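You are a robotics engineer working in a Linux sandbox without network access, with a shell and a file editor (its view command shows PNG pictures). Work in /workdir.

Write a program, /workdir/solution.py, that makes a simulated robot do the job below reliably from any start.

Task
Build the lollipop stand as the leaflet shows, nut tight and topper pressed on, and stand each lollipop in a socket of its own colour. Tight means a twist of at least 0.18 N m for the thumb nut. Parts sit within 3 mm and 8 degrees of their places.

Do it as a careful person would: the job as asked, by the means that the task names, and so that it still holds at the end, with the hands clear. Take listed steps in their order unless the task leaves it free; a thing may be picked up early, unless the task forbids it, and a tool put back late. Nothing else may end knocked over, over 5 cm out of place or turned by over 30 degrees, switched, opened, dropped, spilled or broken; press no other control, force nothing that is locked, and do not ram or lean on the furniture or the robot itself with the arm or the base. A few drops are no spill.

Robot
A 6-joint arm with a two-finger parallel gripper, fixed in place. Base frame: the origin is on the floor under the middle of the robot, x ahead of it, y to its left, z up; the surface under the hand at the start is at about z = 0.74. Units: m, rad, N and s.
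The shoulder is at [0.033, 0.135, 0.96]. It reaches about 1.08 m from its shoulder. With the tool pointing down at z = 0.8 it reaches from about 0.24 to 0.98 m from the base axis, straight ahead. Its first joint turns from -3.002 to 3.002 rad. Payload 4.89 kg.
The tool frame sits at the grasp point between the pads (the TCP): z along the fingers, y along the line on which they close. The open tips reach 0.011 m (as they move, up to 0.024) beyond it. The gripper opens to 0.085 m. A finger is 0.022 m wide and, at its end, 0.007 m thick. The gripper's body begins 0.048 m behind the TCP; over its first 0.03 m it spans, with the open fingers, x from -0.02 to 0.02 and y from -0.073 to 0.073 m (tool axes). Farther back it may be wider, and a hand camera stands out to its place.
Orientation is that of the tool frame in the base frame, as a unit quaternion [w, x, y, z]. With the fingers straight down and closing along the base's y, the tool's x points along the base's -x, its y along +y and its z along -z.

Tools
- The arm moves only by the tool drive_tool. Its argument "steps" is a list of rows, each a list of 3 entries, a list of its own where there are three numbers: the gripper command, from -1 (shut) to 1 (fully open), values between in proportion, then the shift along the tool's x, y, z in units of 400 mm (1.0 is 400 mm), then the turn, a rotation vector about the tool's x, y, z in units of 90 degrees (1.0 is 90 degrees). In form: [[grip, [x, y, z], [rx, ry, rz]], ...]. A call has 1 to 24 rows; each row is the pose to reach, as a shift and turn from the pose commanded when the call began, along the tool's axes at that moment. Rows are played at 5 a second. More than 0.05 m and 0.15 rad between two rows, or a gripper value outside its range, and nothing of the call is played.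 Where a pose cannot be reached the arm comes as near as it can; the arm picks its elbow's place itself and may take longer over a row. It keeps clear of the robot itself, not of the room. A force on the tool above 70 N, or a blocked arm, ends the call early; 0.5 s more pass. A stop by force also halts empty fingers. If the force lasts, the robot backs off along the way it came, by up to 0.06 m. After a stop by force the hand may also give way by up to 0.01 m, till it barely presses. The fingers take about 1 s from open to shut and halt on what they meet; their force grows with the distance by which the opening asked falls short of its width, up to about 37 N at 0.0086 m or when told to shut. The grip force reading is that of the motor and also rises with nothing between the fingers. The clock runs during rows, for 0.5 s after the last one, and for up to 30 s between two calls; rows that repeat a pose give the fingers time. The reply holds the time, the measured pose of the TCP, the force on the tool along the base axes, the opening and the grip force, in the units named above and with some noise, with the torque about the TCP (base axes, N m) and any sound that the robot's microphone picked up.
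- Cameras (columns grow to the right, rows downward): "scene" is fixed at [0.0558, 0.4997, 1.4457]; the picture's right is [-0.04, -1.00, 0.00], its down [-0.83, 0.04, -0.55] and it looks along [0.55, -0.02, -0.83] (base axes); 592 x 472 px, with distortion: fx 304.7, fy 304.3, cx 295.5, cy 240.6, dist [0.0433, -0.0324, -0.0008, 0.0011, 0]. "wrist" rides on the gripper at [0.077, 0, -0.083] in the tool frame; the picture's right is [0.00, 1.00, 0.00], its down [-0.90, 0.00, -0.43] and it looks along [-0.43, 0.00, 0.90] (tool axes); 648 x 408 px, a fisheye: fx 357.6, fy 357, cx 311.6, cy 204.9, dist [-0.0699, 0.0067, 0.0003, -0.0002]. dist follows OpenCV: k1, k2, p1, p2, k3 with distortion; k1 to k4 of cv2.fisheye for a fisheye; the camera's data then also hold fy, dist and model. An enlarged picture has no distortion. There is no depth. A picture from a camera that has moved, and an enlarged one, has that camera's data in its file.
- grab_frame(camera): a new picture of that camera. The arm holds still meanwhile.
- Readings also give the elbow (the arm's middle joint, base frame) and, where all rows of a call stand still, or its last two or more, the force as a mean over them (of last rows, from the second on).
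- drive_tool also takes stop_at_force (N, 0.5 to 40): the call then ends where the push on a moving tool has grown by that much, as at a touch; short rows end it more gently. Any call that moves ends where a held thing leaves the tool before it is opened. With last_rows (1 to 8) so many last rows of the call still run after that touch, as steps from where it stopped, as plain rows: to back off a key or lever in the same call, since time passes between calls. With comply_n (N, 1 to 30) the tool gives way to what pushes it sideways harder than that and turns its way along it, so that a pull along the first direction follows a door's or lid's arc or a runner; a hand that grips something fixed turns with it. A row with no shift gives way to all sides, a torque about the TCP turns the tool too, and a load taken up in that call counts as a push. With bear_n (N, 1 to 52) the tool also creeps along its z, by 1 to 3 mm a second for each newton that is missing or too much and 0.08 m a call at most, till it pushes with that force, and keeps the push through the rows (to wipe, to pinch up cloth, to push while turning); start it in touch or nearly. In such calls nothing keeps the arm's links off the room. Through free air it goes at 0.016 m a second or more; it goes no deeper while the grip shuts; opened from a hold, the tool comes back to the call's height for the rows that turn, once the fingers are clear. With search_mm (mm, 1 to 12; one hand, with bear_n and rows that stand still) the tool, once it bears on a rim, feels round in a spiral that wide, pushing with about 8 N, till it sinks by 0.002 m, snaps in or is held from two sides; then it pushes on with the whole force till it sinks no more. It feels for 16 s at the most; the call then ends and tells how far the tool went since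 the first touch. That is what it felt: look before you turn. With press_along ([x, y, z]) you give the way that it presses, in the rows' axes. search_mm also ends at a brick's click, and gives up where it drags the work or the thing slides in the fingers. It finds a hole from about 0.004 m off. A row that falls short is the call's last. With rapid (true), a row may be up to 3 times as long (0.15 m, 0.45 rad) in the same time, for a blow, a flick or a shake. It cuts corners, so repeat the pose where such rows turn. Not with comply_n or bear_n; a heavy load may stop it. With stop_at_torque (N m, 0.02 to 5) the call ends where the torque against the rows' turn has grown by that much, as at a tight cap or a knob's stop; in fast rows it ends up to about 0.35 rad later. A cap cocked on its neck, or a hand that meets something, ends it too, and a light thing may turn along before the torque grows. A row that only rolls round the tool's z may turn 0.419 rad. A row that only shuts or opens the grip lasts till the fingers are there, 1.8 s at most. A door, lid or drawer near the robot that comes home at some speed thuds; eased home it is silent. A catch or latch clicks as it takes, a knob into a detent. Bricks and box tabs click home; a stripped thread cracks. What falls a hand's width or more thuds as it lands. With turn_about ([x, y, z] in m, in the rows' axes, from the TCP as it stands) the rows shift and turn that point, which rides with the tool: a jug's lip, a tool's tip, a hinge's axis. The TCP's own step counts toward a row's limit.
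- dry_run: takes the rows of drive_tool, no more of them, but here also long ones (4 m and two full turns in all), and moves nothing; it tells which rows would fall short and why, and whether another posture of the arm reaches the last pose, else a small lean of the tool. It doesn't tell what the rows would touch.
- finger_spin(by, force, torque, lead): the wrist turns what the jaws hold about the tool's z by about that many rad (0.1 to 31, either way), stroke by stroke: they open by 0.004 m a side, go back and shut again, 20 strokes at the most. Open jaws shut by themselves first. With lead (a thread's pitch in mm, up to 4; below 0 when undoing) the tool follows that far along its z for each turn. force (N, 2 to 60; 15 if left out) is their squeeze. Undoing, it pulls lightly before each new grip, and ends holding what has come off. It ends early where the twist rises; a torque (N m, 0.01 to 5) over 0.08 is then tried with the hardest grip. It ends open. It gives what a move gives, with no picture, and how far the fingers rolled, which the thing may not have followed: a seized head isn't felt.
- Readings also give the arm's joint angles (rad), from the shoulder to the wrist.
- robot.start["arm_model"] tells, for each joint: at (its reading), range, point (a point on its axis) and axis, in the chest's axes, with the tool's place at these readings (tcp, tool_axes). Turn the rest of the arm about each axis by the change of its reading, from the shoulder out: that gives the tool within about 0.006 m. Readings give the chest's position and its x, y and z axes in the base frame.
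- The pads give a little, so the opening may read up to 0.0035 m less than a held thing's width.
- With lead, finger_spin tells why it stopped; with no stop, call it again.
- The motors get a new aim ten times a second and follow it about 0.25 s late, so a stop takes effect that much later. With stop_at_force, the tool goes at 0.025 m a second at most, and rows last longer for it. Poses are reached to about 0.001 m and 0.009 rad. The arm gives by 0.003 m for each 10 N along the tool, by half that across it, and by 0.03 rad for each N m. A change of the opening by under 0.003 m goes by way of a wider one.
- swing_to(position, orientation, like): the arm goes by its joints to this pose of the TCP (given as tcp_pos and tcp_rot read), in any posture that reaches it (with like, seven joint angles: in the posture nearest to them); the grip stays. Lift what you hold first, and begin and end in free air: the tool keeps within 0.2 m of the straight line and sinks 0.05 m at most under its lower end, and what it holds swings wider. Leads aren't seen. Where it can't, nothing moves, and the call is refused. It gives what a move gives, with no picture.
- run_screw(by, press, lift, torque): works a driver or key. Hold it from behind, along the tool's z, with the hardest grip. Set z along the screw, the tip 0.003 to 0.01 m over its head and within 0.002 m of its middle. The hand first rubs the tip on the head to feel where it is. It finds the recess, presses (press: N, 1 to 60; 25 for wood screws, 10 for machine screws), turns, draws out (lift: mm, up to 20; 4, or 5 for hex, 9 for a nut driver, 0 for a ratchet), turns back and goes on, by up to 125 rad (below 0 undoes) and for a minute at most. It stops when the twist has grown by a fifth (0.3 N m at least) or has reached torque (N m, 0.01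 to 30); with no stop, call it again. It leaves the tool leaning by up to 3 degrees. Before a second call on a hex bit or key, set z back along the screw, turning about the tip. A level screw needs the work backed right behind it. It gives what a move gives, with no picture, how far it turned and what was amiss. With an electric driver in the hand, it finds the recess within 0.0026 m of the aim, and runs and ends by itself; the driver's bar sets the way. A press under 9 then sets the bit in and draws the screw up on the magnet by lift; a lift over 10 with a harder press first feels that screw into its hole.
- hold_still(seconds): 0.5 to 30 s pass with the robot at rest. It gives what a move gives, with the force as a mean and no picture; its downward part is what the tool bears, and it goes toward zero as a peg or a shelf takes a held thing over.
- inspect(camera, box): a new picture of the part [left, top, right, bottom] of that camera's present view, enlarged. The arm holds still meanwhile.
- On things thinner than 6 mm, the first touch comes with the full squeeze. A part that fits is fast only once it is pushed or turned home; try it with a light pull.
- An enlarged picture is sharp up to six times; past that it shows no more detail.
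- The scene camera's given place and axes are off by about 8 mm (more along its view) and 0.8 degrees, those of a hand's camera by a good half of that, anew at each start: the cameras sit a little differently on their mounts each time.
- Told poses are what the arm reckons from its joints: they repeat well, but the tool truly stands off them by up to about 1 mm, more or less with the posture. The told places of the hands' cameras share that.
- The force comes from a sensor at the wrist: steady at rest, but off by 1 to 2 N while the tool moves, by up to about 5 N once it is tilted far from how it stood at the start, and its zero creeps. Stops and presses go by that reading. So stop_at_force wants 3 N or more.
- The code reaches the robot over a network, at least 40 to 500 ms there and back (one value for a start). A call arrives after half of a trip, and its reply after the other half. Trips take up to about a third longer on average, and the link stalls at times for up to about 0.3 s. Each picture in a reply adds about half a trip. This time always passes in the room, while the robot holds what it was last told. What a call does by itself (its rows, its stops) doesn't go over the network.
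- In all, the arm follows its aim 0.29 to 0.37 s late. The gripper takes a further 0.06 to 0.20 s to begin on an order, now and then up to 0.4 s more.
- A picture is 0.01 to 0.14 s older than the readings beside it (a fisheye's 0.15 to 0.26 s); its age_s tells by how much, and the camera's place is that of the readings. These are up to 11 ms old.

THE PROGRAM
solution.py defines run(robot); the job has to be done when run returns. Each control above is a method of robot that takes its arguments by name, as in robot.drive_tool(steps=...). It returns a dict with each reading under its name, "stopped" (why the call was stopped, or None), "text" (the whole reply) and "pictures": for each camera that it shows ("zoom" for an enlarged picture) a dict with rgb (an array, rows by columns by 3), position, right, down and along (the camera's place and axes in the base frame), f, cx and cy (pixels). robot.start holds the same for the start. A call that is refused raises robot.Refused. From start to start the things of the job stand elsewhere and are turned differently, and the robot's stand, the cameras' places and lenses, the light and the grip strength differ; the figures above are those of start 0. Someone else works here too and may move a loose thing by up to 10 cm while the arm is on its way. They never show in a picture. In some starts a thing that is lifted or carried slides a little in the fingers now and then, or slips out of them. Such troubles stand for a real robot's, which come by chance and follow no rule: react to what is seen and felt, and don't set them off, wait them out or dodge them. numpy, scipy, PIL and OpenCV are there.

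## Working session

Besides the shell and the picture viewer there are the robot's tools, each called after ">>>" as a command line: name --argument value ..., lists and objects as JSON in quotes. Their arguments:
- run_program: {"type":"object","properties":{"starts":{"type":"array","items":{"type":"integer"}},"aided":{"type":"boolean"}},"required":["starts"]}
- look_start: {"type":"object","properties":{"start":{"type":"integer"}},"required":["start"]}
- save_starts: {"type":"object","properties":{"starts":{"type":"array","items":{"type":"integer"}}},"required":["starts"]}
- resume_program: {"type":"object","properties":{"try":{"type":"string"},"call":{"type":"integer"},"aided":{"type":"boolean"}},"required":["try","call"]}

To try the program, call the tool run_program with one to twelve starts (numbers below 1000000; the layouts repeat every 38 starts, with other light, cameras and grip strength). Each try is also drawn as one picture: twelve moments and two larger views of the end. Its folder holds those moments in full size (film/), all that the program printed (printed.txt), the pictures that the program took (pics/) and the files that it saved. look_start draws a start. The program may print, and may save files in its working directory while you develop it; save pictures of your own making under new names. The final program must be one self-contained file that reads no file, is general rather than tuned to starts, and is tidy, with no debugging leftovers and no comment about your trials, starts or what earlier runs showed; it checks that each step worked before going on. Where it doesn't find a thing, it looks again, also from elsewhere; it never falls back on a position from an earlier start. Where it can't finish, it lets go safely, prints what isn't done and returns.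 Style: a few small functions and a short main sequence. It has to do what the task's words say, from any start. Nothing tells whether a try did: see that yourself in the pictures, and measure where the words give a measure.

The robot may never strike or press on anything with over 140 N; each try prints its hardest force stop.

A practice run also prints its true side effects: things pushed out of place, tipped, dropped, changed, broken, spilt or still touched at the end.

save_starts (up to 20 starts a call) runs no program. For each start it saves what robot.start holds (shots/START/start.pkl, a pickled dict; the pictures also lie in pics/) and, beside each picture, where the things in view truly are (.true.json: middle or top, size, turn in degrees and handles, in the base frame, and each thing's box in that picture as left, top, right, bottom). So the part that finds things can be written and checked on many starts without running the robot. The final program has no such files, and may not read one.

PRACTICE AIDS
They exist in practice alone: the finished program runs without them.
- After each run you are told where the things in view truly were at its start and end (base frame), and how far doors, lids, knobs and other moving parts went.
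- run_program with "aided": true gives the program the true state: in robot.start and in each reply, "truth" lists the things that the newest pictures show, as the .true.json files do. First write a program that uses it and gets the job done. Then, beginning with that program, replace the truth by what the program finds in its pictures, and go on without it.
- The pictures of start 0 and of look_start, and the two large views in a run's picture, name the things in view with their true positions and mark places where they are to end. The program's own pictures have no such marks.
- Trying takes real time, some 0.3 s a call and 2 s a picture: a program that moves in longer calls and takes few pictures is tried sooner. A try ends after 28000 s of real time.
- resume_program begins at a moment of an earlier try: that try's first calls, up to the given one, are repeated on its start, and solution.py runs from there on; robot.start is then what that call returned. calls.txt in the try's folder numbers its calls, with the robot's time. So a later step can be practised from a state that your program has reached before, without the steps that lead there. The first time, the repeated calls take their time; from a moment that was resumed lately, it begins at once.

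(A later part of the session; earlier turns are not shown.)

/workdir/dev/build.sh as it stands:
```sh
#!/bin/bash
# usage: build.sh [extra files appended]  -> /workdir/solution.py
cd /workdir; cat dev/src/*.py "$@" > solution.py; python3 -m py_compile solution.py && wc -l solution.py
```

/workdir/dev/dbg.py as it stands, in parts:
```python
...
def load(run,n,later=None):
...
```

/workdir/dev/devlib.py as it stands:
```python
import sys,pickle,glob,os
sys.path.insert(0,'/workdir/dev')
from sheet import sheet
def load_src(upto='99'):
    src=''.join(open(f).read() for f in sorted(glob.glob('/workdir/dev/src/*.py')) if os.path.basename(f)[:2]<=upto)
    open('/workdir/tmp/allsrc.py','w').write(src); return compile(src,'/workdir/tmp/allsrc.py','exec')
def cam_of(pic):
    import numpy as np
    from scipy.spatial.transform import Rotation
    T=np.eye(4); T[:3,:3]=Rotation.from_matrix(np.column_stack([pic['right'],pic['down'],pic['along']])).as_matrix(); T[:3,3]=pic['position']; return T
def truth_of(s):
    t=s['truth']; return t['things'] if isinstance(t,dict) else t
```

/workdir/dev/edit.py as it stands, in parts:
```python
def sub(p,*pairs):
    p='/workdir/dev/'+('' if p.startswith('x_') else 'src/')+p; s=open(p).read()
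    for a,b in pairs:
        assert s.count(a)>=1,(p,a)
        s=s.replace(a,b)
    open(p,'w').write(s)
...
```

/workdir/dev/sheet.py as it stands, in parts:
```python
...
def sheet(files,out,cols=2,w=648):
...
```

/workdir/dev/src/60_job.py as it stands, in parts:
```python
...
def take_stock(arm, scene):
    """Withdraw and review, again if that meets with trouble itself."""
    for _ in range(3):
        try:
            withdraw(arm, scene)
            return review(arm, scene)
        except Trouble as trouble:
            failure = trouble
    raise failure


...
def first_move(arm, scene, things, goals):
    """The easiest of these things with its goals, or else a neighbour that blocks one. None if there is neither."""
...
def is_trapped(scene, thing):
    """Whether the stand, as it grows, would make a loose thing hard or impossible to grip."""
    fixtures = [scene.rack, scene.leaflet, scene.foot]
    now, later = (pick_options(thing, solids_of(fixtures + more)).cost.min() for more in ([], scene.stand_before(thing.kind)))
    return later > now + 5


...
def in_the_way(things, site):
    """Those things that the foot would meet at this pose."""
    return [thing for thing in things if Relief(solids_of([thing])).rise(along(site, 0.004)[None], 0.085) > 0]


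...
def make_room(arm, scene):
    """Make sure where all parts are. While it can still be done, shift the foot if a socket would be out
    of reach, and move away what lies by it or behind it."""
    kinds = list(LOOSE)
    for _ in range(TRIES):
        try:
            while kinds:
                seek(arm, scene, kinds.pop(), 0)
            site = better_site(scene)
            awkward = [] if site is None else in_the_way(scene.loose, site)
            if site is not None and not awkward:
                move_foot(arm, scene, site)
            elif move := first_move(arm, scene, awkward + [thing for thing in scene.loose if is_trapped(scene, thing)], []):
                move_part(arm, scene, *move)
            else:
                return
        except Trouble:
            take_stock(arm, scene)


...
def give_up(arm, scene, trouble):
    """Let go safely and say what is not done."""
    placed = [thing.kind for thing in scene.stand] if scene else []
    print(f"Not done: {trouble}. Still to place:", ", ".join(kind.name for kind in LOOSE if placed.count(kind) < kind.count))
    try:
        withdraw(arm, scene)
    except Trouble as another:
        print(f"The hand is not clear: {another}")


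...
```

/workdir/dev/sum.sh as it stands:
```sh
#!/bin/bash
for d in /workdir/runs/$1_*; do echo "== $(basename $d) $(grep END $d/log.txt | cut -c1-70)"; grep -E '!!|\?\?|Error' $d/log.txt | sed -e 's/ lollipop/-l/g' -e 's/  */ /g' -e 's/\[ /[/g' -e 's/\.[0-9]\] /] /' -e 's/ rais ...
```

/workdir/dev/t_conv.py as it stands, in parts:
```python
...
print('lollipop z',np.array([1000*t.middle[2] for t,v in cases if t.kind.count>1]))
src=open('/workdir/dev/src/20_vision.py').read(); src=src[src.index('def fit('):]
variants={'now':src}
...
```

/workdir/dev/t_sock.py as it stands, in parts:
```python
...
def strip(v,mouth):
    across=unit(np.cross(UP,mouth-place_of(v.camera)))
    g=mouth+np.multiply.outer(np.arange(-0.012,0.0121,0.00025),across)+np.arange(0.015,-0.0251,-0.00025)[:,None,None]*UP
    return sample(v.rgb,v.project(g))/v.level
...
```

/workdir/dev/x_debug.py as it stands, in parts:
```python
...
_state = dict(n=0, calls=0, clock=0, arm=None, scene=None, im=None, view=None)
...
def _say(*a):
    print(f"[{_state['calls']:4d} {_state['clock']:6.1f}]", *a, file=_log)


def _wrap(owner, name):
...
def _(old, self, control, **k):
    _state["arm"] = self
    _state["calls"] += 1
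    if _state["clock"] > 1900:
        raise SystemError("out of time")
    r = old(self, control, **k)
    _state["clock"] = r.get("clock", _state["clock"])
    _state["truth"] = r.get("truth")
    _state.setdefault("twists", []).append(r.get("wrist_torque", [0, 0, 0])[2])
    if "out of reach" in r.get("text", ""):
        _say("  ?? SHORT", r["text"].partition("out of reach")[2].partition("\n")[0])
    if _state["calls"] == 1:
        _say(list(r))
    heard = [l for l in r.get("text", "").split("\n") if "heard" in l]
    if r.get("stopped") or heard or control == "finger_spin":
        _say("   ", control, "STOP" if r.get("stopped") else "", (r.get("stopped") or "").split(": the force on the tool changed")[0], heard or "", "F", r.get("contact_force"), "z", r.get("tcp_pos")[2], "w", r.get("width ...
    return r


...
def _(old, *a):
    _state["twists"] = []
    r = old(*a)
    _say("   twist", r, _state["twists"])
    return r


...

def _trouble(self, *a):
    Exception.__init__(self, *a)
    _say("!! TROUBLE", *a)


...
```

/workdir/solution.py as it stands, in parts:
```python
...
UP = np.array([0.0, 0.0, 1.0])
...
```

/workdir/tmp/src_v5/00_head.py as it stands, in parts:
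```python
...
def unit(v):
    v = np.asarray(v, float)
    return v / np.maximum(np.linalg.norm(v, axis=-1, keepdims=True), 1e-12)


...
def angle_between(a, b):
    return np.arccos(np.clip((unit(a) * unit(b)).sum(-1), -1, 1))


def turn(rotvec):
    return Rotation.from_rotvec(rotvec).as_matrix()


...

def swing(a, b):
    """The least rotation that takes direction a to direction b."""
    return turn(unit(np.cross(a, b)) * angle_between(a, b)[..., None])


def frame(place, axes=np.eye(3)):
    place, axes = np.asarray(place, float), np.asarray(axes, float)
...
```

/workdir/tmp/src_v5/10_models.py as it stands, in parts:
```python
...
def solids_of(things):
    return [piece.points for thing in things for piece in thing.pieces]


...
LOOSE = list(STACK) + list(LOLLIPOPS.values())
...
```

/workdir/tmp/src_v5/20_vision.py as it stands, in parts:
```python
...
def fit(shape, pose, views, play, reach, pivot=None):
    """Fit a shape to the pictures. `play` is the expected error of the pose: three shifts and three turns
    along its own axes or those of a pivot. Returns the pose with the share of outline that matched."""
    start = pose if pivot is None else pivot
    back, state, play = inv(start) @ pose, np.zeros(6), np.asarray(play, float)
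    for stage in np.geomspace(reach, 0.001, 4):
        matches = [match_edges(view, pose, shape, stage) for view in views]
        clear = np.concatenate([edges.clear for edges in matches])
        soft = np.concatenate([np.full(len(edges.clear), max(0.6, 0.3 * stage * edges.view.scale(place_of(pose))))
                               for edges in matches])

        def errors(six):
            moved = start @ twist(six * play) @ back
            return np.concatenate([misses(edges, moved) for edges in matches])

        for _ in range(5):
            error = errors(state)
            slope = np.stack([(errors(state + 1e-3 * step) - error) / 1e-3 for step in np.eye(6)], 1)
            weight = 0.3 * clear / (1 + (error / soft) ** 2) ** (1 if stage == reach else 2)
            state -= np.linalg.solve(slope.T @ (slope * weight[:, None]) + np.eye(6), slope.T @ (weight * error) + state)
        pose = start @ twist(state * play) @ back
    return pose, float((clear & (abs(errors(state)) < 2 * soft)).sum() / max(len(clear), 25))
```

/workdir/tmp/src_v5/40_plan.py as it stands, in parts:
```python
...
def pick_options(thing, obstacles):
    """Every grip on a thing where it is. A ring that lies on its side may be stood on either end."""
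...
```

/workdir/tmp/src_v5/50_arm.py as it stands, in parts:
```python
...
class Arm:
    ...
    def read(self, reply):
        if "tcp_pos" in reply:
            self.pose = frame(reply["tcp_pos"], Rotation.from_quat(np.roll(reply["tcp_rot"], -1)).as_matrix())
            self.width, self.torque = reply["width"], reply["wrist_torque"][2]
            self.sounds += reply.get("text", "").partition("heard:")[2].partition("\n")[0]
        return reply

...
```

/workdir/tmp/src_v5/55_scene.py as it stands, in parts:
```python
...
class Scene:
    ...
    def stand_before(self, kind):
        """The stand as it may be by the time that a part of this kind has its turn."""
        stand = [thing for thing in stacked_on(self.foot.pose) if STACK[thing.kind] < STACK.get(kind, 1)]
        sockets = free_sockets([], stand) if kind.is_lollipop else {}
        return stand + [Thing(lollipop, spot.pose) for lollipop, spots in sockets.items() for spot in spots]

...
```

```bash
cd /workdir/dev; python3 - <<'EOF'
from edit import *
sub('00_head.py',
('''def swing(a, b):
    """The least rotation that takes direction a to direction b."""
    return turn(unit(np.cross(a, b)) * angle_between(a, b)[..., None])


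''',''))
sub('20_vision.py',
('''            state -= np.linalg.solve(slope.T @ (slope * weight[:, None]) + np.eye(6), slope.T @ (weight * error) + state)
''','''            weighted = slope.T * weight
            state -= np.linalg.solve(weighted @ slope + np.eye(6), weighted @ error + state)
'''))
sub('60_job.py',
('''    fixtures = [scene.rack, scene.leaflet, scene.foot]
    now, later = (pick_options(thing, solids_of(fixtures + more)).cost.min() for more in ([], scene.stand_before(thing.kind)))
''','''    fixtures, stand = [scene.rack, scene.leaflet, scene.foot], scene.stand_before(thing.kind)
    now, later = (pick_options(thing, solids_of(things)).cost.min() for things in (fixtures, fixtures + stand))
'''),
('''            awkward = [] if site is None else in_the_way(scene.loose, site)
''','''            awkward = [] if site is None else in_the_way(scene.loose, site)
            trapped = (thing for thing in scene.loose if is_trapped(scene, thing))
'''),
('''            elif move := first_move(arm, scene, awkward + [thing for thing in scene.loose if is_trapped(scene, thing)], []):
''','''            elif move := first_move(arm, scene, [*awkward, *trapped], []):
'''),
('''    print(f"Not done: {trouble}. Still to place:", ", ".join(kind.name for kind in LOOSE if placed.count(kind) < kind.count))
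''','''    left = [kind.name for kind in LOOSE for _ in range(kind.count - placed.count(kind))]
    print(f"Not done: {trouble}. Still to place: {', '.join(left) or 'nothing'}.")
'''),
('''    except Trouble as trouble:
        give_up(arm, scene, trouble)''','''    except Exception as trouble:
        give_up(arm, scene, trouble)'''))
import glob,re
for f in sorted(glob.glob('src/*.py')):
    s=open(f).read()
    print(f, repr(s[:6]), repr(s[-6:]))
EOF
grep -n "swing(" src/*.py x_debug.py
```

```text
src/00_head.py '"""Bui' '-1)\n\n\n'
src/10_models.py '\n# ---' 'DS]\n\n\n'
src/20_vision.py '# ----' '5))\n\n\n'
src/30_detect.py '\n# ---' 'core)\n'
src/40_plan.py '\n\n# --' 'cost)\n'
src/50_arm.py '\n\n# --' '05))]\n'
src/55_scene.py '\n\n# --' 'ilure\n'
src/60_job.py '\n\n# --' 'uble)\n'
```

```bash
cd /workdir/dev; python3 - <<'EOF'
import glob
for i,f in enumerate(sorted(glob.glob('src/*.py'))):
    s=open(f).read().strip('\n')+'\n'
    open(f,'w').write(('\n\n' if i else '')+s)
s=open('x_debug.py').read()
s=s.replace('''def _trouble(self, *a):''','''@_wrap(globals(), "give_up")
def _(old, arm, scene, trouble):
    _say("!! GIVE UP", "".join(_tb.format_exception(trouble)))
    old(arm, scene, trouble)


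def _trouble(self, *a):''')
s=s.replace('''    _say("   twist", r, _state["twists"])''','''    _say("   twist", r, _state["twists"])
    _say("   grip", _state.get("grip"))''')
s=s.replace('''    _state["truth"] = r.get("truth")''','''    _state["truth"] = r.get("truth")
    _state["grip"] = max(_state.get("grip", 0), r.get("gripper_force", 0))''')
open('x_debug.py','w').write(s)
EOF
./build.sh; awk 'length>120' ../solution.py; ./build.sh dev/x_debug.py; python3 -c "
for l in (0,1,3,4,5,6,7,8,9,12,13,16,18,33): print(l, l+38*(20+l), end='; ')"
```

```text
1836 solution.py
2065 solution.py
0 760; 1 799; 3 877; 4 916; 5 955; 6 994; 7 1033; 8 1072; 9 1111; 12 1228; 13 1267; 16 1384; 18 1462; 33 2047; 
```

>>> run_program --starts '[760,799,877,916,955,994,1033,1072]'

```text
start 760: the program ran to its end; ended at 1257 s after 551 calls; force stops 0; side effects: none; picture: runs/037_start760/film.png
truly, at the start (base frame, m): stand foot middle [0.552, 0.481, 0.837], turned -45.0 degrees; large tier middle [0.368, 0.63, 0.755], turned -41.0 degrees; small tier middle [0.584, 0.728, 0.755], turned -150.0 degrees; short sleeve middle [0.547, 0.86, 0.751], turned -29.0 degrees; long sleeve middle [0.41, 0.459, 0.77], turned -109.0 degrees; collar middle [0.242, 0.865, 0.744], turned -55.0 degrees; lollipop middle [0.788, 0.197, 0.752], turned 20.0 degrees; lollipop middle [0.67, 0.635, 0.748], turned 159.0 degrees; lollipop middle [0.72, 0.489, 0.748], turned -179.0 degrees; lollipop middle [0.895, 0.355, 0.748], turned 33.0 degrees; lollipop middle [0.436, 0.389, 0.748], turned -56.0 degrees; lollipop middle [0.696, 0.405, 0.752], turned -119.0 degrees; lollipop middle [0.658, 0.439, 0.748], turned 131.0 degrees; lollipop middle [0.633, 0.557, 0.748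], turned 173.0 degrees; lollipop middle [0.78, 0.351, 0.752], turned 174.0 degrees; lollipop middle [0.502, 0.332, 0.748], turned 4.0 degrees
truly, at the end (base frame, m): stand foot middle [0.55, 0.479, 0.837], turned -48.0 degrees; large tier middle [0.55, 0.48, 0.795], turned -51.0 degrees; small tier middle [0.55, 0.48, 0.884], turned 127.0 degrees; collar middle [0.549, 0.48, 0.903], turned -113.0 degrees; lollipop middle [0.598, 0.42, 0.832], turned -166.0 degrees; lollipop middle [0.476, 0.471, 0.832], turned 94.0 degrees; lollipop middle [0.521, 0.411, 0.832], turned 163.0 degrees; lollipop middle [0.501, 0.541, 0.832], turned 64.0 degrees; lollipop middle [0.628, 0.493, 0.832], turned -126.0 degrees; lollipop middle [0.58, 0.548, 0.832], turned -16.0 degrees; lollipop middle [0.504, 0.487, 0.921], turned 102.0 degrees; lollipop middle [0.543, 0.434, 0.921], turned 151.0 degrees; lollipop middle [0.592, 0.471, 0.921], turned -88.0 degrees; lollipop middle [0.559, 0.522, 0.921], turned 2.0 degrees; thumb nut middle [0.55, 0.479, 0.914], turned -120.0 degrees; ball topper middle [0.55, 0.479, 0.963], turned 13.0 degrees

start 799: the program ran to its end; ended at 1404 s after 583 calls; force stops 0; side effects: none; picture: runs/037_start799/film.png
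truly, at the start (base frame, m): stand foot middle [0.452, 0.401, 0.837], turned 125.0 degrees; large tier middle [0.301, 0.565, 0.755], turned 17.0 degrees; small tier middle [0.618, 0.821, 0.755], turned 8.0 degrees; short sleeve middle [0.137, 0.658, 0.751], turned 99.0 degrees; long sleeve middle [0.226, 0.875, 0.77], turned 177.0 degrees; collar middle [0.165, 0.856, 0.744], turned 34.0 degrees; lollipop middle [0.805, 0.402, 0.748], turned -123.0 degrees; lollipop middle [0.495, 0.625, 0.748], turned 100.0 degrees; lollipop middle [0.728, 0.379, 0.756], turned -174.0 degrees; lollipop middle [0.752, 0.51, 0.748], turned 11.0 degrees; lollipop middle [0.863, 0.373, 0.748], turned -166.0 degrees; lollipop middle [0.609, 0.23, 0.748], turned 2.0 degrees; lollipop middle [0.535, 0.292, 0.748], turned -94.0 degrees; lollipop middle [0.59, 0.543, 0.748], turned 134.0 degrees; lollipop middle [0.612, 0.467, 0.748], turned -10.0 degrees; lollipop middle [0.737, 0.213, 0.754], turned 124.0 degrees
truly, at the end (base frame, m): large tier middle [0.451, 0.402, 0.795], turned -60.0 degrees; small tier middle [0.451, 0.401, 0.884], turned -62.0 degrees; collar middle [0.452, 0.401, 0.903], turned -34.0 degrees; lollipop middle [0.489, 0.336, 0.832], turned 14.0 degrees; lollipop middle [0.376, 0.403, 0.832], turned 85.0 degrees; lollipop middle [0.489, 0.465, 0.832], turned -5.0 degrees; lollipop middle [0.415, 0.465, 0.832], turned 25.0 degrees; lollipop middle [0.526, 0.4, 0.832], turned -14.0 degrees; lollipop middle [0.412, 0.338, 0.832], turned 175.0 degrees; lollipop middle [0.492, 0.386, 0.921], turned 89.0 degrees; lollipop middle [0.466, 0.441, 0.921], turned -28.0 degrees; lollipop middle [0.407, 0.412, 0.921], turned 64.0 degrees; lollipop middle [0.437, 0.362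, 0.921], turned 133.0 degrees; thumb nut middle [0.451, 0.401, 0.914], turned 113.0 degrees; ball topper middle [0.451, 0.401, 0.963], turned 145.0 degrees

start 877: the program ran to its end; ended at 923 s after 442 calls; force stops 0; side effects: none; picture: runs/037_start877/film.png
truly, at the start (base frame, m): stand foot middle [0.564, 0.511, 0.837], turned -48.0 degrees; large tier middle [0.364, 0.625, 0.755], turned -83.0 degrees; small tier middle [0.607, 0.695, 0.755], turned 156.0 degrees; short sleeve middle [0.171, 0.703, 0.751], turned 168.0 degrees; long sleeve middle [0.489, 0.897, 0.753], turned 78.0 degrees; collar middle [0.137, 0.652, 0.744], turned -143.0 degrees; lollipop middle [0.798, 0.465, 0.748], turned -172.0 degrees; lollipop middle [0.567, 0.326, 0.748], turned -137.0 degrees; lollipop middle [0.548, 0.193, 0.748], turned 52.0 degrees; lollipop middle [0.827, 0.33, 0.756], turned -119.0 degrees; lollipop middle [0.716, 0.605, 0.748], turned 0.0 degrees; lollipop middle [0.726, 0.154, 0.748], turned 90.0 degrees; lollipop middle [0.926, 0.241, 0.748], turned 109.0 degrees; lollipop middle [0.641, 0.416, 0.748], turned 109.0 degrees; lollipop middle [0.634, 0.247, 0.748], turned 160.0 degrees; lollipop middle [0.869, 0.419, 0.748], turned 31.0 degrees
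truly, at the end (base frame, m): stand foot middle [0.564, 0.511, 0.837], turned -48.0 degrees; large tier middle [0.565, 0.511, 0.795], turned -48.0 degrees; small tier middle [0.564, 0.511, 0.885], turned 133.0 degrees; long sleeve middle [0.564, 0.512, 0.84], turned -93.0 degrees; collar middle [0.587, 0.49, 0.879], turned 146.0 degrees; lollipop middle [0.798, 0.465, 0.748], turned -172.0 degrees; lollipop middle [0.567, 0.326, 0.748], turned -137.0 degrees; lollipop middle [0.548, 0.193, 0.748], turned 52.0 degrees; lollipop middle [0.827, 0.33, 0.756], turned -119.0 degrees; lollipop middle [0.716, 0.605, 0.748], turned 0.0 degrees; lollipop middle [0.726, 0.154, 0.748], turned 90.0 degrees; lollipop middle [0.926, 0.241, 0.748], turned 109.0 degrees; lollipop middle [0.641, 0.416, 0.748], turned 109.0 degrees; lollipop middle [0.634, 0.247, 0.748], turned 160.0 degrees; lollipop middle [0.869, 0.419, 0.748], turned 31.0 degrees; thumb nut middle [0.238, 0.856, 0.747], turned -108.0 degrees
Not done: the collar is not where it was. Still to place: collar, thumb nut, topper, green lollipop, green lollipop, yellow lollipop, yellow lollipop, red lollipop, red lollipop, orange lollipop, orange lollipop, purple lollipop, purple lollipop.

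start 916: the program ran to its end; ended at 1225 s after 546 calls; force stops 0; side effects: none; picture: runs/037_start916/film.png
truly, at the start (base frame, m): stand foot middle [0.615, -0.383, 0.837], turned -154.0 degrees; large tier middle [0.611, -0.101, 0.755], turned -90.0 degrees; small tier middle [0.837, -0.175, 0.755], turned -85.0 degrees; short sleeve middle [0.691, 0.13, 0.751], turned 31.0 degrees; long sleeve middle [0.688, -0.237, 0.77], turned -32.0 degrees; collar middle [0.404, -0.153, 0.744], turned 40.0 degrees; lollipop middle [0.733, -0.571, 0.752], turned 120.0 degrees; lollipop middle [0.681, -0.549, 0.756], turned -54.0 degrees; lollipop middle [0.45, -0.567, 0.748], turned 172.0 degrees; lollipop middle [0.702, -0.808, 0.748], turned -79.0 degrees; lollipop middle [0.624, -0.693, 0.756], turned -68.0 degrees; lollipop middle [0.474, -0.729, 0.748], turned 34.0 degrees; lollipop middle [0.836, -0.274, 0.748], turned -91.0 degrees; lollipop middle [0.458, -0.416, 0.748], turned 14.0 degrees; lollipop middle [0.781, -0.663, 0.748], turned -26.0 degrees; lollipop middle [0.767, -0.428, 0.748], turned 24.0 degrees
truly, at the end (base frame, m): large tier middle [0.617, -0.378, 0.795], turned -168.0 degrees; small tier middle [0.617, -0.378, 0.884], turned -170.0 degrees; collar middle [0.617, -0.377, 0.903], turned 3.0 degrees; lollipop middle [0.541, -0.391, 0.832], turned 106.0 degrees; lollipop middle [0.642, -0.308, 0.832], turned -22.0 degrees; lollipop middle [0.566, -0.321, 0.832], turned 26.0 degrees; lollipop middle [0.69, -0.36, 0.832], turned -84.0 degrees; lollipop middle [0.595, -0.451, 0.832], turned 125.0 degrees; lollipop middle [0.67, -0.436, 0.832], turned -143.0 degrees; lollipop middle [0.59, -0.412, 0.921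], turned 156.0 degrees; lollipop middle [0.583, -0.355, 0.921], turned 75.0 degrees; lollipop middle [0.642, -0.345, 0.921], turned -55.0 degrees; lollipop middle [0.652, -0.403, 0.921], turned -125.0 degrees; thumb nut middle [0.617, -0.378, 0.914], turned 5.0 degrees; ball topper middle [0.617, -0.378, 0.963], turned -46.0 degrees

start 955: the program ran to its end; ended at 1365 s after 557 calls; force stops 0; side effects: none; picture: runs/037_start955/film.png
truly, at the start (base frame, m): stand foot middle [0.573, 0.378, 0.837], turned 50.0 degrees; large tier middle [0.336, 0.527, 0.755], turned -45.0 degrees; small tier middle [0.26, 0.884, 0.755], turned -102.0 degrees; short sleeve middle [0.172, 0.797, 0.751], turned -48.0 degrees; long sleeve middle [0.432, 0.607, 0.77], turned 28.0 degrees; collar middle [0.286, 0.402, 0.744], turned -63.0 degrees; lollipop middle [0.76, 0.236, 0.752], turned 89.0 degrees; lollipop middle [0.657, 0.119, 0.752], turned -57.0 degrees; lollipop middle [0.408, 0.171, 0.748], turned 124.0 degrees; lollipop middle [0.86, 0.211, 0.748], turned 138.0 degrees; lollipop middle [0.728, 0.064, 0.752], turned -35.0 degrees; lollipop middle [0.693, 0.298, 0.753], turned -19.0 degrees; lollipop middle [0.512, 0.524, 0.748], turned 56.0 degrees; lollipop middle [0.343, 0.322, 0.748], turned 94.0 degrees; lollipop middle [0.921, 0.134, 0.748], turned 111.0 degrees; lollipop middle [0.837, 0.285, 0.748], turned 62.0 degrees
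truly, at the end (base frame, m): stand foot middle [0.573, 0.378, 0.837], turned 49.0 degrees; large tier middle [0.573, 0.378, 0.795], turned -135.0 degrees; small tier middle [0.573, 0.378, 0.884], turned -136.0 degrees; long sleeve middle [0.573, 0.378, 0.84], turned 68.0 degrees; collar middle [0.573, 0.377, 0.903], turned -110.0 degrees; lollipop middle [0.626, 0.43, 0.832], turned -111.0 degrees; lollipop middle [0.592, 0.304, 0.832], turned 110.0 degrees; lollipop middle [0.499, 0.398, 0.832], turned 71.0 degrees; lollipop middle [0.516, 0.325, 0.831], turned 139.0 degrees; lollipop middle [0.555, 0.451, 0.832], turned 10.0 degrees; lollipop middle [0.648, 0.362, 0.832], turned -109.0 degrees; lollipop middle [0.571, 0.421, 0.921], turned 19.0 degrees; lollipop middle [0.53, 0.381, 0.921], turned 109.0 degrees; lollipop middle [0.57, 0.337, 0.921], turned 158.0 degrees; lollipop middle [0.616, 0.375, 0.921], turned -53.0 degrees; thumb nut middle [0.573, 0.378, 0.914], turned -4.0 degrees

start 994: the program ran to its end; ended at 1137 s after 508 calls; force stops 0; side effects: none; picture: runs/037_start994/film.png
truly, at the start (base frame, m): stand foot middle [0.379, 0.467, 0.837], turned -9.0 degrees; large tier middle [0.153, 0.533, 0.755], turned 49.0 degrees; small tier middle [0.513, 0.691, 0.755], turned -165.0 degrees; short sleeve middle [0.175, 0.695, 0.751], turned 7.0 degrees; long sleeve middle [0.252, 0.697, 0.77], turned -139.0 degrees; collar middle [0.004, 0.707, 0.744], turned -111.0 degrees; lollipop middle [0.643, 0.46, 0.748], turned -60.0 degrees; lollipop middle [0.518, 0.341, 0.756], turned 90.0 degrees; lollipop middle [0.774, 0.189, 0.748], turned 4.0 degrees; lollipop middle [0.568, 0.526, 0.748], turned -103.0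 degrees; lollipop middle [0.459, 0.174, 0.748], turned 65.0 degrees; lollipop middle [0.544, 0.286, 0.756], turned -24.0 degrees; lollipop middle [0.707, 0.357, 0.748], turned 107.0 degrees; lollipop middle [0.761, 0.277, 0.748], turned 159.0 degrees; lollipop middle [0.547, 0.066, 0.748], turned -173.0 degrees; lollipop middle [0.435, 0.318, 0.748], turned 138.0 degrees
truly, at the end (base frame, m): stand foot middle [0.376, 0.466, 0.837], turned -13.0 degrees; large tier middle [0.376, 0.466, 0.795], turned -17.0 degrees; small tier middle [0.376, 0.466, 0.884], turned 162.0 degrees; long sleeve middle [0.376, 0.466, 0.84], turned -156.0 degrees; collar middle [0.376, 0.465, 0.903], turned 179.0 degrees; lollipop middle [0.302, 0.486, 0.832], turned 89.0 degrees; lollipop middle [0.433, 0.521, 0.832], turned -41.0 degrees; lollipop middle [0.393, 0.392, 0.832], turned 179.0 degrees; lollipop middle [0.447, 0.445, 0.832], turned -91.0 degrees; lollipop middle [0.32, 0.411, 0.832], turned 149.0 degrees; lollipop middle [0.356, 0.54, 0.832], turned 39.0 degrees; lollipop middle [0.415, 0.484, 0.921], turned -54.0 degrees; lollipop middle [0.396, 0.43, 0.921], turned 101.0 degrees; lollipop middle [0.337, 0.449, 0.921], turned 96.0 degrees; lollipop middle [0.356, 0.506, 0.921], turned 36.0 degrees; thumb nut middle [0.376, 0.466, 0.914], turned -129.0 degrees

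start 1033: the program ran to its end; ended at 1237 s after 539 calls; force stops 0; side effects: none; picture: runs/037_start1033/film.png
truly, at the start (base frame, m): stand foot middle [0.293, 0.443, 0.837], turned 154.0 degrees; large tier middle [0.063, 0.547, 0.755], turned -21.0 degrees; small tier middle [0.504, 0.698, 0.755], turned -65.0 degrees; short sleeve middle [0.154, 0.743, 0.751], turned 127.0 degrees; long sleeve middle [0.429, 0.546, 0.77], turned -140.0 degrees; collar middle [0.109, 0.977, 0.744], turned 116.0 degrees; lollipop middle [0.399, 0.334, 0.748], turned 7.0 degrees; lollipop middle [0.435, 0.247, 0.748], turned 134.0 degrees; lollipop middle [0.769, 0.29, 0.748], turned 171.0 degrees; lollipop middle [0.56, 0.541, 0.748], turned -50.0 degrees; lollipop middle [0.376, 0.146, 0.748], turned -55.0 degrees; lollipop middle [0.663, 0.369, 0.752], turned 135.0 degrees; lollipop middle [0.513, 0.362, 0.756], turned 7.0 degrees; lollipop middle [0.575, 0.296, 0.756], turned 111.0 degrees; lollipop middle [0.476, 0.576, 0.748], turned -137.0 degrees; lollipop middle [0.547, 0.438, 0.753], turned -29.0 degrees
truly, at the end (base frame, m): large tier middle [0.293, 0.441, 0.795], turned -32.0 degrees; small tier middle [0.292, 0.441, 0.884], turned -33.0 degrees; lollipop middle [0.23, 0.48, 0.832], turned 73.0 degrees; lollipop middle [0.357, 0.477, 0.832], turned -76.0 degrees; lollipop middle [0.297, 0.516, 0.832], turned 14.0 degrees; lollipop middle [0.355, 0.4, 0.832], turned -117.0 degrees; lollipop middle [0.226, 0.408, 0.832], turned 134.0 degrees; lollipop middle [0.289, 0.368, 0.832], turned -167.0 degrees; lollipop middle [0.25, 0.435, 0.921], turned 92.0 degrees; lollipop middle [0.304, 0.398, 0.921], turned -146.0 degrees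; lollipop middle [0.332, 0.451, 0.921], turned -59.0 degrees; lollipop middle [0.284, 0.487, 0.921], turned 22.0 degrees; thumb nut middle [0.292, 0.441, 0.914], turned 105.0 degrees; ball topper middle [0.292, 0.441, 0.963], turned 32.0 degrees

start 1072: the program ran to its end; ended at 1465 s after 566 calls; force stops 0; side effects: none; picture: runs/037_start1072/film.png
truly, at the start (base frame, m): stand foot middle [0.665, -0.159, 0.837], turned 174.0 degrees; large tier middle [0.526, 0.062, 0.755], turned 149.0 degrees; small tier middle [0.836, 0.022, 0.755], turned 137.0 degrees; short sleeve middle [0.742, 0.136, 0.751], turned -97.0 degrees; long sleeve middle [0.424, 0.224, 0.77], turned 118.0 degrees; collar middle [0.79, 0.322, 0.744], turned 47.0 degrees; lollipop middle [0.792, -0.339, 0.748], turned -93.0 degrees; lollipop middle [0.579, -0.36, 0.756], turned 36.0 degrees; lollipop middle [0.668, -0.514, 0.753], turned 122.0 degrees; lollipop middle [0.76, -0.568, 0.748], turned 141.0 degrees; lollipop middle [0.691, -0.276, 0.748], turned 99.0 degrees; lollipop middle [0.441, -0.386, 0.748], turned 145.0 degrees; lollipop middle [0.47, -0.257, 0.748], turned 111.0 degrees; lollipop middle [0.686, -0.619, 0.748], turned 168.0 degrees; lollipop middle [0.754, -0.39, 0.75], turned 110.0 degrees; lollipop middle [0.522, -0.187, 0.748], turned -149.0 degrees
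truly, at the end (base frame, m): stand foot middle [0.664, -0.159, 0.837], turned 172.0 degrees; large tier middle [0.665, -0.159, 0.795], turned 168.0 degrees; small tier middle [0.664, -0.159, 0.884], turned 167.0 degrees; long sleeve middle [0.664, -0.159, 0.84], turned 52.0 degrees; collar middle [0.664, -0.158, 0.903], turned -25.0 degrees; lollipop middle [0.592, -0.142, 0.832], turned 84.0 degrees; lollipop middle [0.715, -0.101, 0.832], turned -67.0 degrees; lollipop middle [0.691, -0.232, 0.832], turned -176.0 degrees; lollipop middle [0.737, -0.176, 0.832], turned -76.0 degrees; lollipop middle [0.617, -0.217, 0.832], turned 154.0 degrees; lollipop middle [0.642, -0.088, 0.832], turned 13.0 degrees; lollipop middle [0.7, -0.138, 0.921], turned -39.0 degrees; lollipop middle [0.64, -0.121, 0.921], turned 53.0 degrees; lollipop middle [0.627, -0.179, 0.921], turned 112.0 degrees; lollipop middle [0.686, -0.193, 0.921], turned -167.0 degrees; thumb nut middle [0.664, -0.159, 0.914], turned 67.0 degrees
```

```bash
cd /workdir/dev; ./sum.sh 037 8 | cut -c1-130; grep -h ' grip [0-9]' ../runs/037_*/log.txt | awk '{printf "%s ", $NF}'; echo; grep -n 'PICK collar' ../runs/037_start877/log.txt | head -3; awk '/PICK collar/{f=1} f' ../runs/037_start877/log.txt | sed -e 's/array//g' -e 's/  */ /g' | cut -c1-170 | head -48
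```

```text
== 037_start1033 [ 539 1236.5] END real 1927s cpu 104s pictures 121 MB 325
 twist True n=136 ... 25 36 25 31 26 26 2 22 02 0]
== 037_start1072 [ 566 1463.6] END real 2250s cpu 110s pictures 131 MB 373
[67 187] !! long sleeve slipped out of the fingers
[320 852] ?? MISSED large tier short 18.5 red-l
[323 855] ?? HOLD CHANGED red-l [8.9 -8.6 -15.3] #58
[323 855] !! red-l does not go into its place
 twist True n=137 ... 37 28 31 29 27 25 16 19 -01 0]
== 037_start760 [ 551 1256.6] END real 1870s cpu 131s pictures 142 MB 346
[277 695] ?? HOLD CHANGED red-l [11.4 -0.7 -18.8] #61
[277 695] !! red-l does not go into its place
[398 955] !! TROUBLE there is no way to grip the green-l
 twist True n=73 ... 24 27 22 26 27 28 27 59 03 0]
== 037_start799 [ 583 1403.5] END real 2046s cpu 134s pictures 152 MB 365
[132 321] ?? MISSED foot short 20.3 thumb nut
[323 838] ?? HOLD CHANGED yellow-l [6.6 5.2 1.8] #73
[325 842] ?? HOLD CHANGED yellow-l [1.6 -3.6 -7.5] #74
[355 907] !! red-l slipped out of the fingers
[396 999] ?? HOLD CHANGED red-l [-1.5 8.7 -1.4] #95
[413 1035] ?? HOLD CHANGED orange-l [2.9 6. -6.8] #101
[415 1037] ?? HOLD CHANGED orange-l [-5.8 0.1 7.3] #102
[446 1101] !! purple-l slipped out of the fingers
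 twist True n=79 ... 25 26 24 25 25 25 26 49 01 -01]
== 037_start877 [ 442  923.0] END real 1185s cpu 94s pictures 190 MB 331
[116 268] !! collar slipped out of the fingers
[130 299] !! collar is not where it was
[134 306] !! collar is not where it was
[136 309] !! collar is not where it was
[140 317] !! collar is not where it was
[150 337] !! collar is not where it was
[154 344] !! collar is not where it was
[158 353] !! collar is not where it was
== 037_start916 [ 546 1224.4] END real 1893s cpu 115s pictures 132 MB 324
[494 1122] ?? HOLD CHANGED orange-l [-4. 0.9 0.4] #115
 twist True n=105 ... 1 12 04 13 21 32 33 44 -02 -02]
== 037_start955 [ 557 1364.3] END real 1983s cpu 120s pictures 144 MB 363
[438 1095] !! orange-l slipped out of the fingers
[459 1142] ?? HOLD CHANGED orange-l [10.2 -7.4 -13.3] #112
[459 1142] !! orange-l does not go into its place
[462 1151] !! orange-l slipped out of the fingers
[482 1199] !! orange-l slipped out of the fingers
 twist True n=86 ... 29 28 3 3 33 3 44 52 02 01]
== 037_start994 [ 508 1136.9] END real 1678s cpu 114s pictures 128 MB 325
[291 720] ?? HOLD CHANGED red-l [-0.5 0.6 -8.2] #63
[293 725] ?? HOLD CHANGED red-l [1.5 -0.5 4.5] #64
 twist True n=83 ... 24 29 27 3 3 31 31 48 03 01]
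20.7 31.6 43.4 40.5 34.6 31.7 33.4 
48:[ 107  247.5] PICK collar [136. 652. 744.] tilt 0 goals 1
[ 107 247.5] PICK collar [136. 652. 744.] tilt 0 goals 1
[ 109 252.3] #34 confirm collar s 1.00 moved [-0.3 0.6 0.1] tilt 0
[ 110 254.2] grasp cost 0.2 gap 46 lean [0. 0.] tool tilt 0
[ 114 261.8] #35 hold s [0.98] grip [-0.1 -0.1 19.1] lean [0.5 0. ] tip moved [ 0. -0.4 0.3] w 27.3
[ 115 266.5] drive_tool STOP stopped in row 16: the held thing left the tool; the commanded pose is now the measured one F [0.1, 1.4, 0.3] z 0.9795 w 0.0 
[ 116 268.3] !! TROUBLE the collar slipped out of the fingers
[ 128 292.2] #40 find_stand [0.73, 0.93, 0.8] [(([ 1. , -0.7, 0.1]), -0.2), (([ 0.5, -0.2, 0.1]), -0.2), (([ 0. , -0.6, -0. ]), 1.1)]
[ 128 292.2] #40 observe: gone [] new [('collar', ([701., 274., 754.]), 0.55)]
[ 128 292.2] #40 shows collar False [0.28]
[ 130 299.4] #41 confirm collar s 0.04 moved [-0.1 -1.9 -0. ] tilt 90
[ 130 299.4] !! TROUBLE the collar is not where it was
[ 132 303.1] #42 observe: gone [] new [('collar', ([707., 270., 744.]), np.float64(0.4))]
[ 134 306.4] #43 confirm collar s 0.32 moved [-0.6 -0.9 -0. ] tilt 0
[ 134 306.4] #43 observe: gone [] new [('collar', ([829., 394., 754.]), np.float64(0.54))]
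[ 134 306.4] !! TROUBLE the collar is not where it was
[ 136 309.3] #44 confirm collar s 0.46 moved [1.2 1.2 0.1] tilt 90
[ 136 309.3] !! TROUBLE the collar is not where it was
[ 138 313.3] #45 observe: gone [] new [('collar', ([830., 402., 754.]), np.float64(0.44))]
[ 140 317.1] #46 confirm collar s 0.29 moved [ 1.3 -1.2 0.1] tilt 90
[ 140 317.1] !! TROUBLE the collar is not where it was
[ 148 333.1] #50 observe: gone [] new [('collar', ([671., 353., 752.]), np.float64(0.56))]
[ 150 337.1] #51 confirm collar s 0.16 moved [ 0.6 -0.6 0. ] tilt 3
[ 150 337.1] !! TROUBLE the collar is not where it was
[ 152 340.4] #52 observe: gone [] new [('collar', ([711., 404., 752.]), np.float64(0.67))]
[ 154 344.0] #53 confirm collar s 0.36 moved [-5. 1. -0.] tilt 0
[ 154 344.0] #53 observe: gone [] new [('collar', ([703., 270., 754.]), np.float64(0.31))]
[ 154 344.0] !! TROUBLE the collar is not where it was
[ 156 349.5] #54 observe: gone [('collar', ([703., 270., 754.]))] new [('collar', ([793., 232., 752.]), np.float64(0.56))]
[ 158 353.7] #55 confirm collar s 0.28 moved [-2.6 -1.1 -0. ] tilt 0
[ 158 353.7] !! TROUBLE the collar is not where it was
[ 164 365.7] #58 observe: gone [] new [('collar', ([235., 721., 754.]), np.float64(0.52))]
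[ 166 369.6] #59 confirm collar s 0.28 moved [-4. -3.5 0. ] tilt 90
[ 166 369.6] !! TROUBLE the collar is not where it was
[ 175 387.6] #63 observe: gone [] new [('collar', ([703., 274., 755.]), np.float64(0.32))]
[ 189 413.6] #70 confirm collar s 0.16 moved [-0.2 2.5 0. ] tilt 90
[ 189 413.6] #70 observe: gone [] new [('collar', ([843., 268., 752.]), np.float64(0.6))]
[ 189 413.6] !! TROUBLE the collar is not where it was
[ 201 436.8] #75 find_stand [0.8, 0.94, 0.79] [(([-0.2, 0.1, 0.1]), 0.0), (([-0. , 0. , 0.1]), -0.0), (([-0. , 0.1, 0.1]), -0.1)]
[ 201 436.8] #75 shows collar False [0.31]
[ 203 444.0] #76 confirm collar s 0.24 moved [-0.3 -1. 0. ] tilt 0
[ 203 444.0] !! TROUBLE the collar is not where it was
[ 217 469.0] #83 observe: gone [] new [('collar', ([847., 359., 752.]), np.float64(0.52))]
[ 219 472.7] #84 confirm collar s 0.16 moved [-1. -0.3 -0. ] tilt 0
[ 219 472.7] !! TROUBLE the collar is not where it was
[ 221 477.7] #85 observe: gone [] new [('collar', ([789., 310., 762.]), np.float64(0.56))]
[ 223 482.4] #86 confirm collar s 0.46 moved [ 2.3 -2.7 0.1] tilt 90
[ 223 482.4] #86 observe: gone [] new [('collar', ([842., 357., 752.]), np.float64(0.46))]
[ 223 482.4] !! TROUBLE the collar is not where it was
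```

```bash
cd /workdir/dev; cat dbg.py | head -50; python3 - <<'EOF'
import sys; sys.argv=['x']
from dbg import *
ims=[]
for n in (36,37,39,40):
    s=pickle.load(open(f'/workdir/runs/037_start877/shots/{n:03d}.pkl','rb'))
    ims.append(cv2.imdecode(s['pic']['rgb'],1)[...,::-1][60:588,60:588].copy())
sheet([cv2.resize(i,(400,400)) for i in ims],'/workdir/tmp/a.png',2,400)
EOF
```

```text
from devlib import *
exec(load_src('60'))
np.set_printoptions(precision=1,suppress=True,linewidth=200)
KINDS={k.name:k for k in LOOSE+[FOOT,RACK,TRAY,LEAFLET,WALL]}
def un(l): return [Thing(KINDS[n],p) for n,p in l]
class FakeArm(Arm):
    def __init__(s,d):
        s.pose=s.aim=d['tool']; s.width=d['width']; s.fix=d['fix']; s.balance=d['balance']; s.held=(un(d['held']) or [None])[0]
def load(run,n,later=None):
    d=pickle.load(open(glob.glob(f'/workdir/runs/{run}/shots/{n:03d}.pkl')[0],'rb'))
    d['pic']['rgb']=cv2.imdecode(d['pic']['rgb'],1)
    e=d if later is None else pickle.load(open(glob.glob(f'/workdir/runs/{run}/shots/{later:03d}.pkl')[0],'rb'))
    if later: d.update(fix=e['fix'],balance=e['balance'])
    arm=FakeArm(d); sc=None
    if e['scene']:
        sc=Scene.__new__(Scene); sc.rack,sc.tray,sc.leaflet,sc.wall=un(e['scene']['fixtures']); sc.stand=un(e['scene']['stand']); sc.foot=sc.stand[0]; sc.loose=un(e['scene']['loose']); sc.bare=e['scene']['bare']; sc.doubts=[]; sc.floor=Relief([sc.rack.pieces[0].points, sc.tray.pieces[0].points]); sc.failed_grips=[]
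    if arm.balance is None: arm.balance=white_balance([d['pic']])
    return arm,sc,View(d['pic'],arm.balance,arm.fix).behind(hand_solids(d['tool'],d['width']))
def draw(v,things,reach=0.002,im=None):
    if im is None:
        im=np.clip(v.rgb*(110/v.level),0,255).astype('u1')[:,:,::-1].copy()
        cv2.drawContours(im,cv2.findContours(v.blind,cv2.RETR_LIST,cv2.CHAIN_APPROX_NONE)[0],-1,(255,255,0),1)
    for t in things:
        if t.kind is WALL: continue
        e=match_edges(v,t.pose,t.kind.shape,reach); p=v.project(apply(t.pose,e.points)); m=abs(misses(e,t.pose))
        for q,c,x in zip(p,e.clear,m): cv2.circle(im,tuple((q*8).round().astype(int)),8,(0,255,0) if c and x<1.2 else (0,255,255) if c else (0,0,255),-1,cv2.LINE_AA,3)
    return im
def show(run,ns,cols=3,w=648,later=None):
    ims=[]
    for n in ns:
        arm,sc,v=load(run,n,later); th=(sc.things() if sc else [])+([Thing(arm.held.kind,arm.pose@arm.held.pose)] if arm.held else [])
        im=draw(v,th); cv2.putText(im,str(n),(5,25),0,.8,(0,0,255),2); ims.append(im)
    sheet(ims,'/workdir/tmp/a.png',cols,w)
if __name__=='__main__':
    ns=list(map(int,sys.argv[2:])); show(sys.argv[1],ns,3,648 if len(ns)<=3 else 540)
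```

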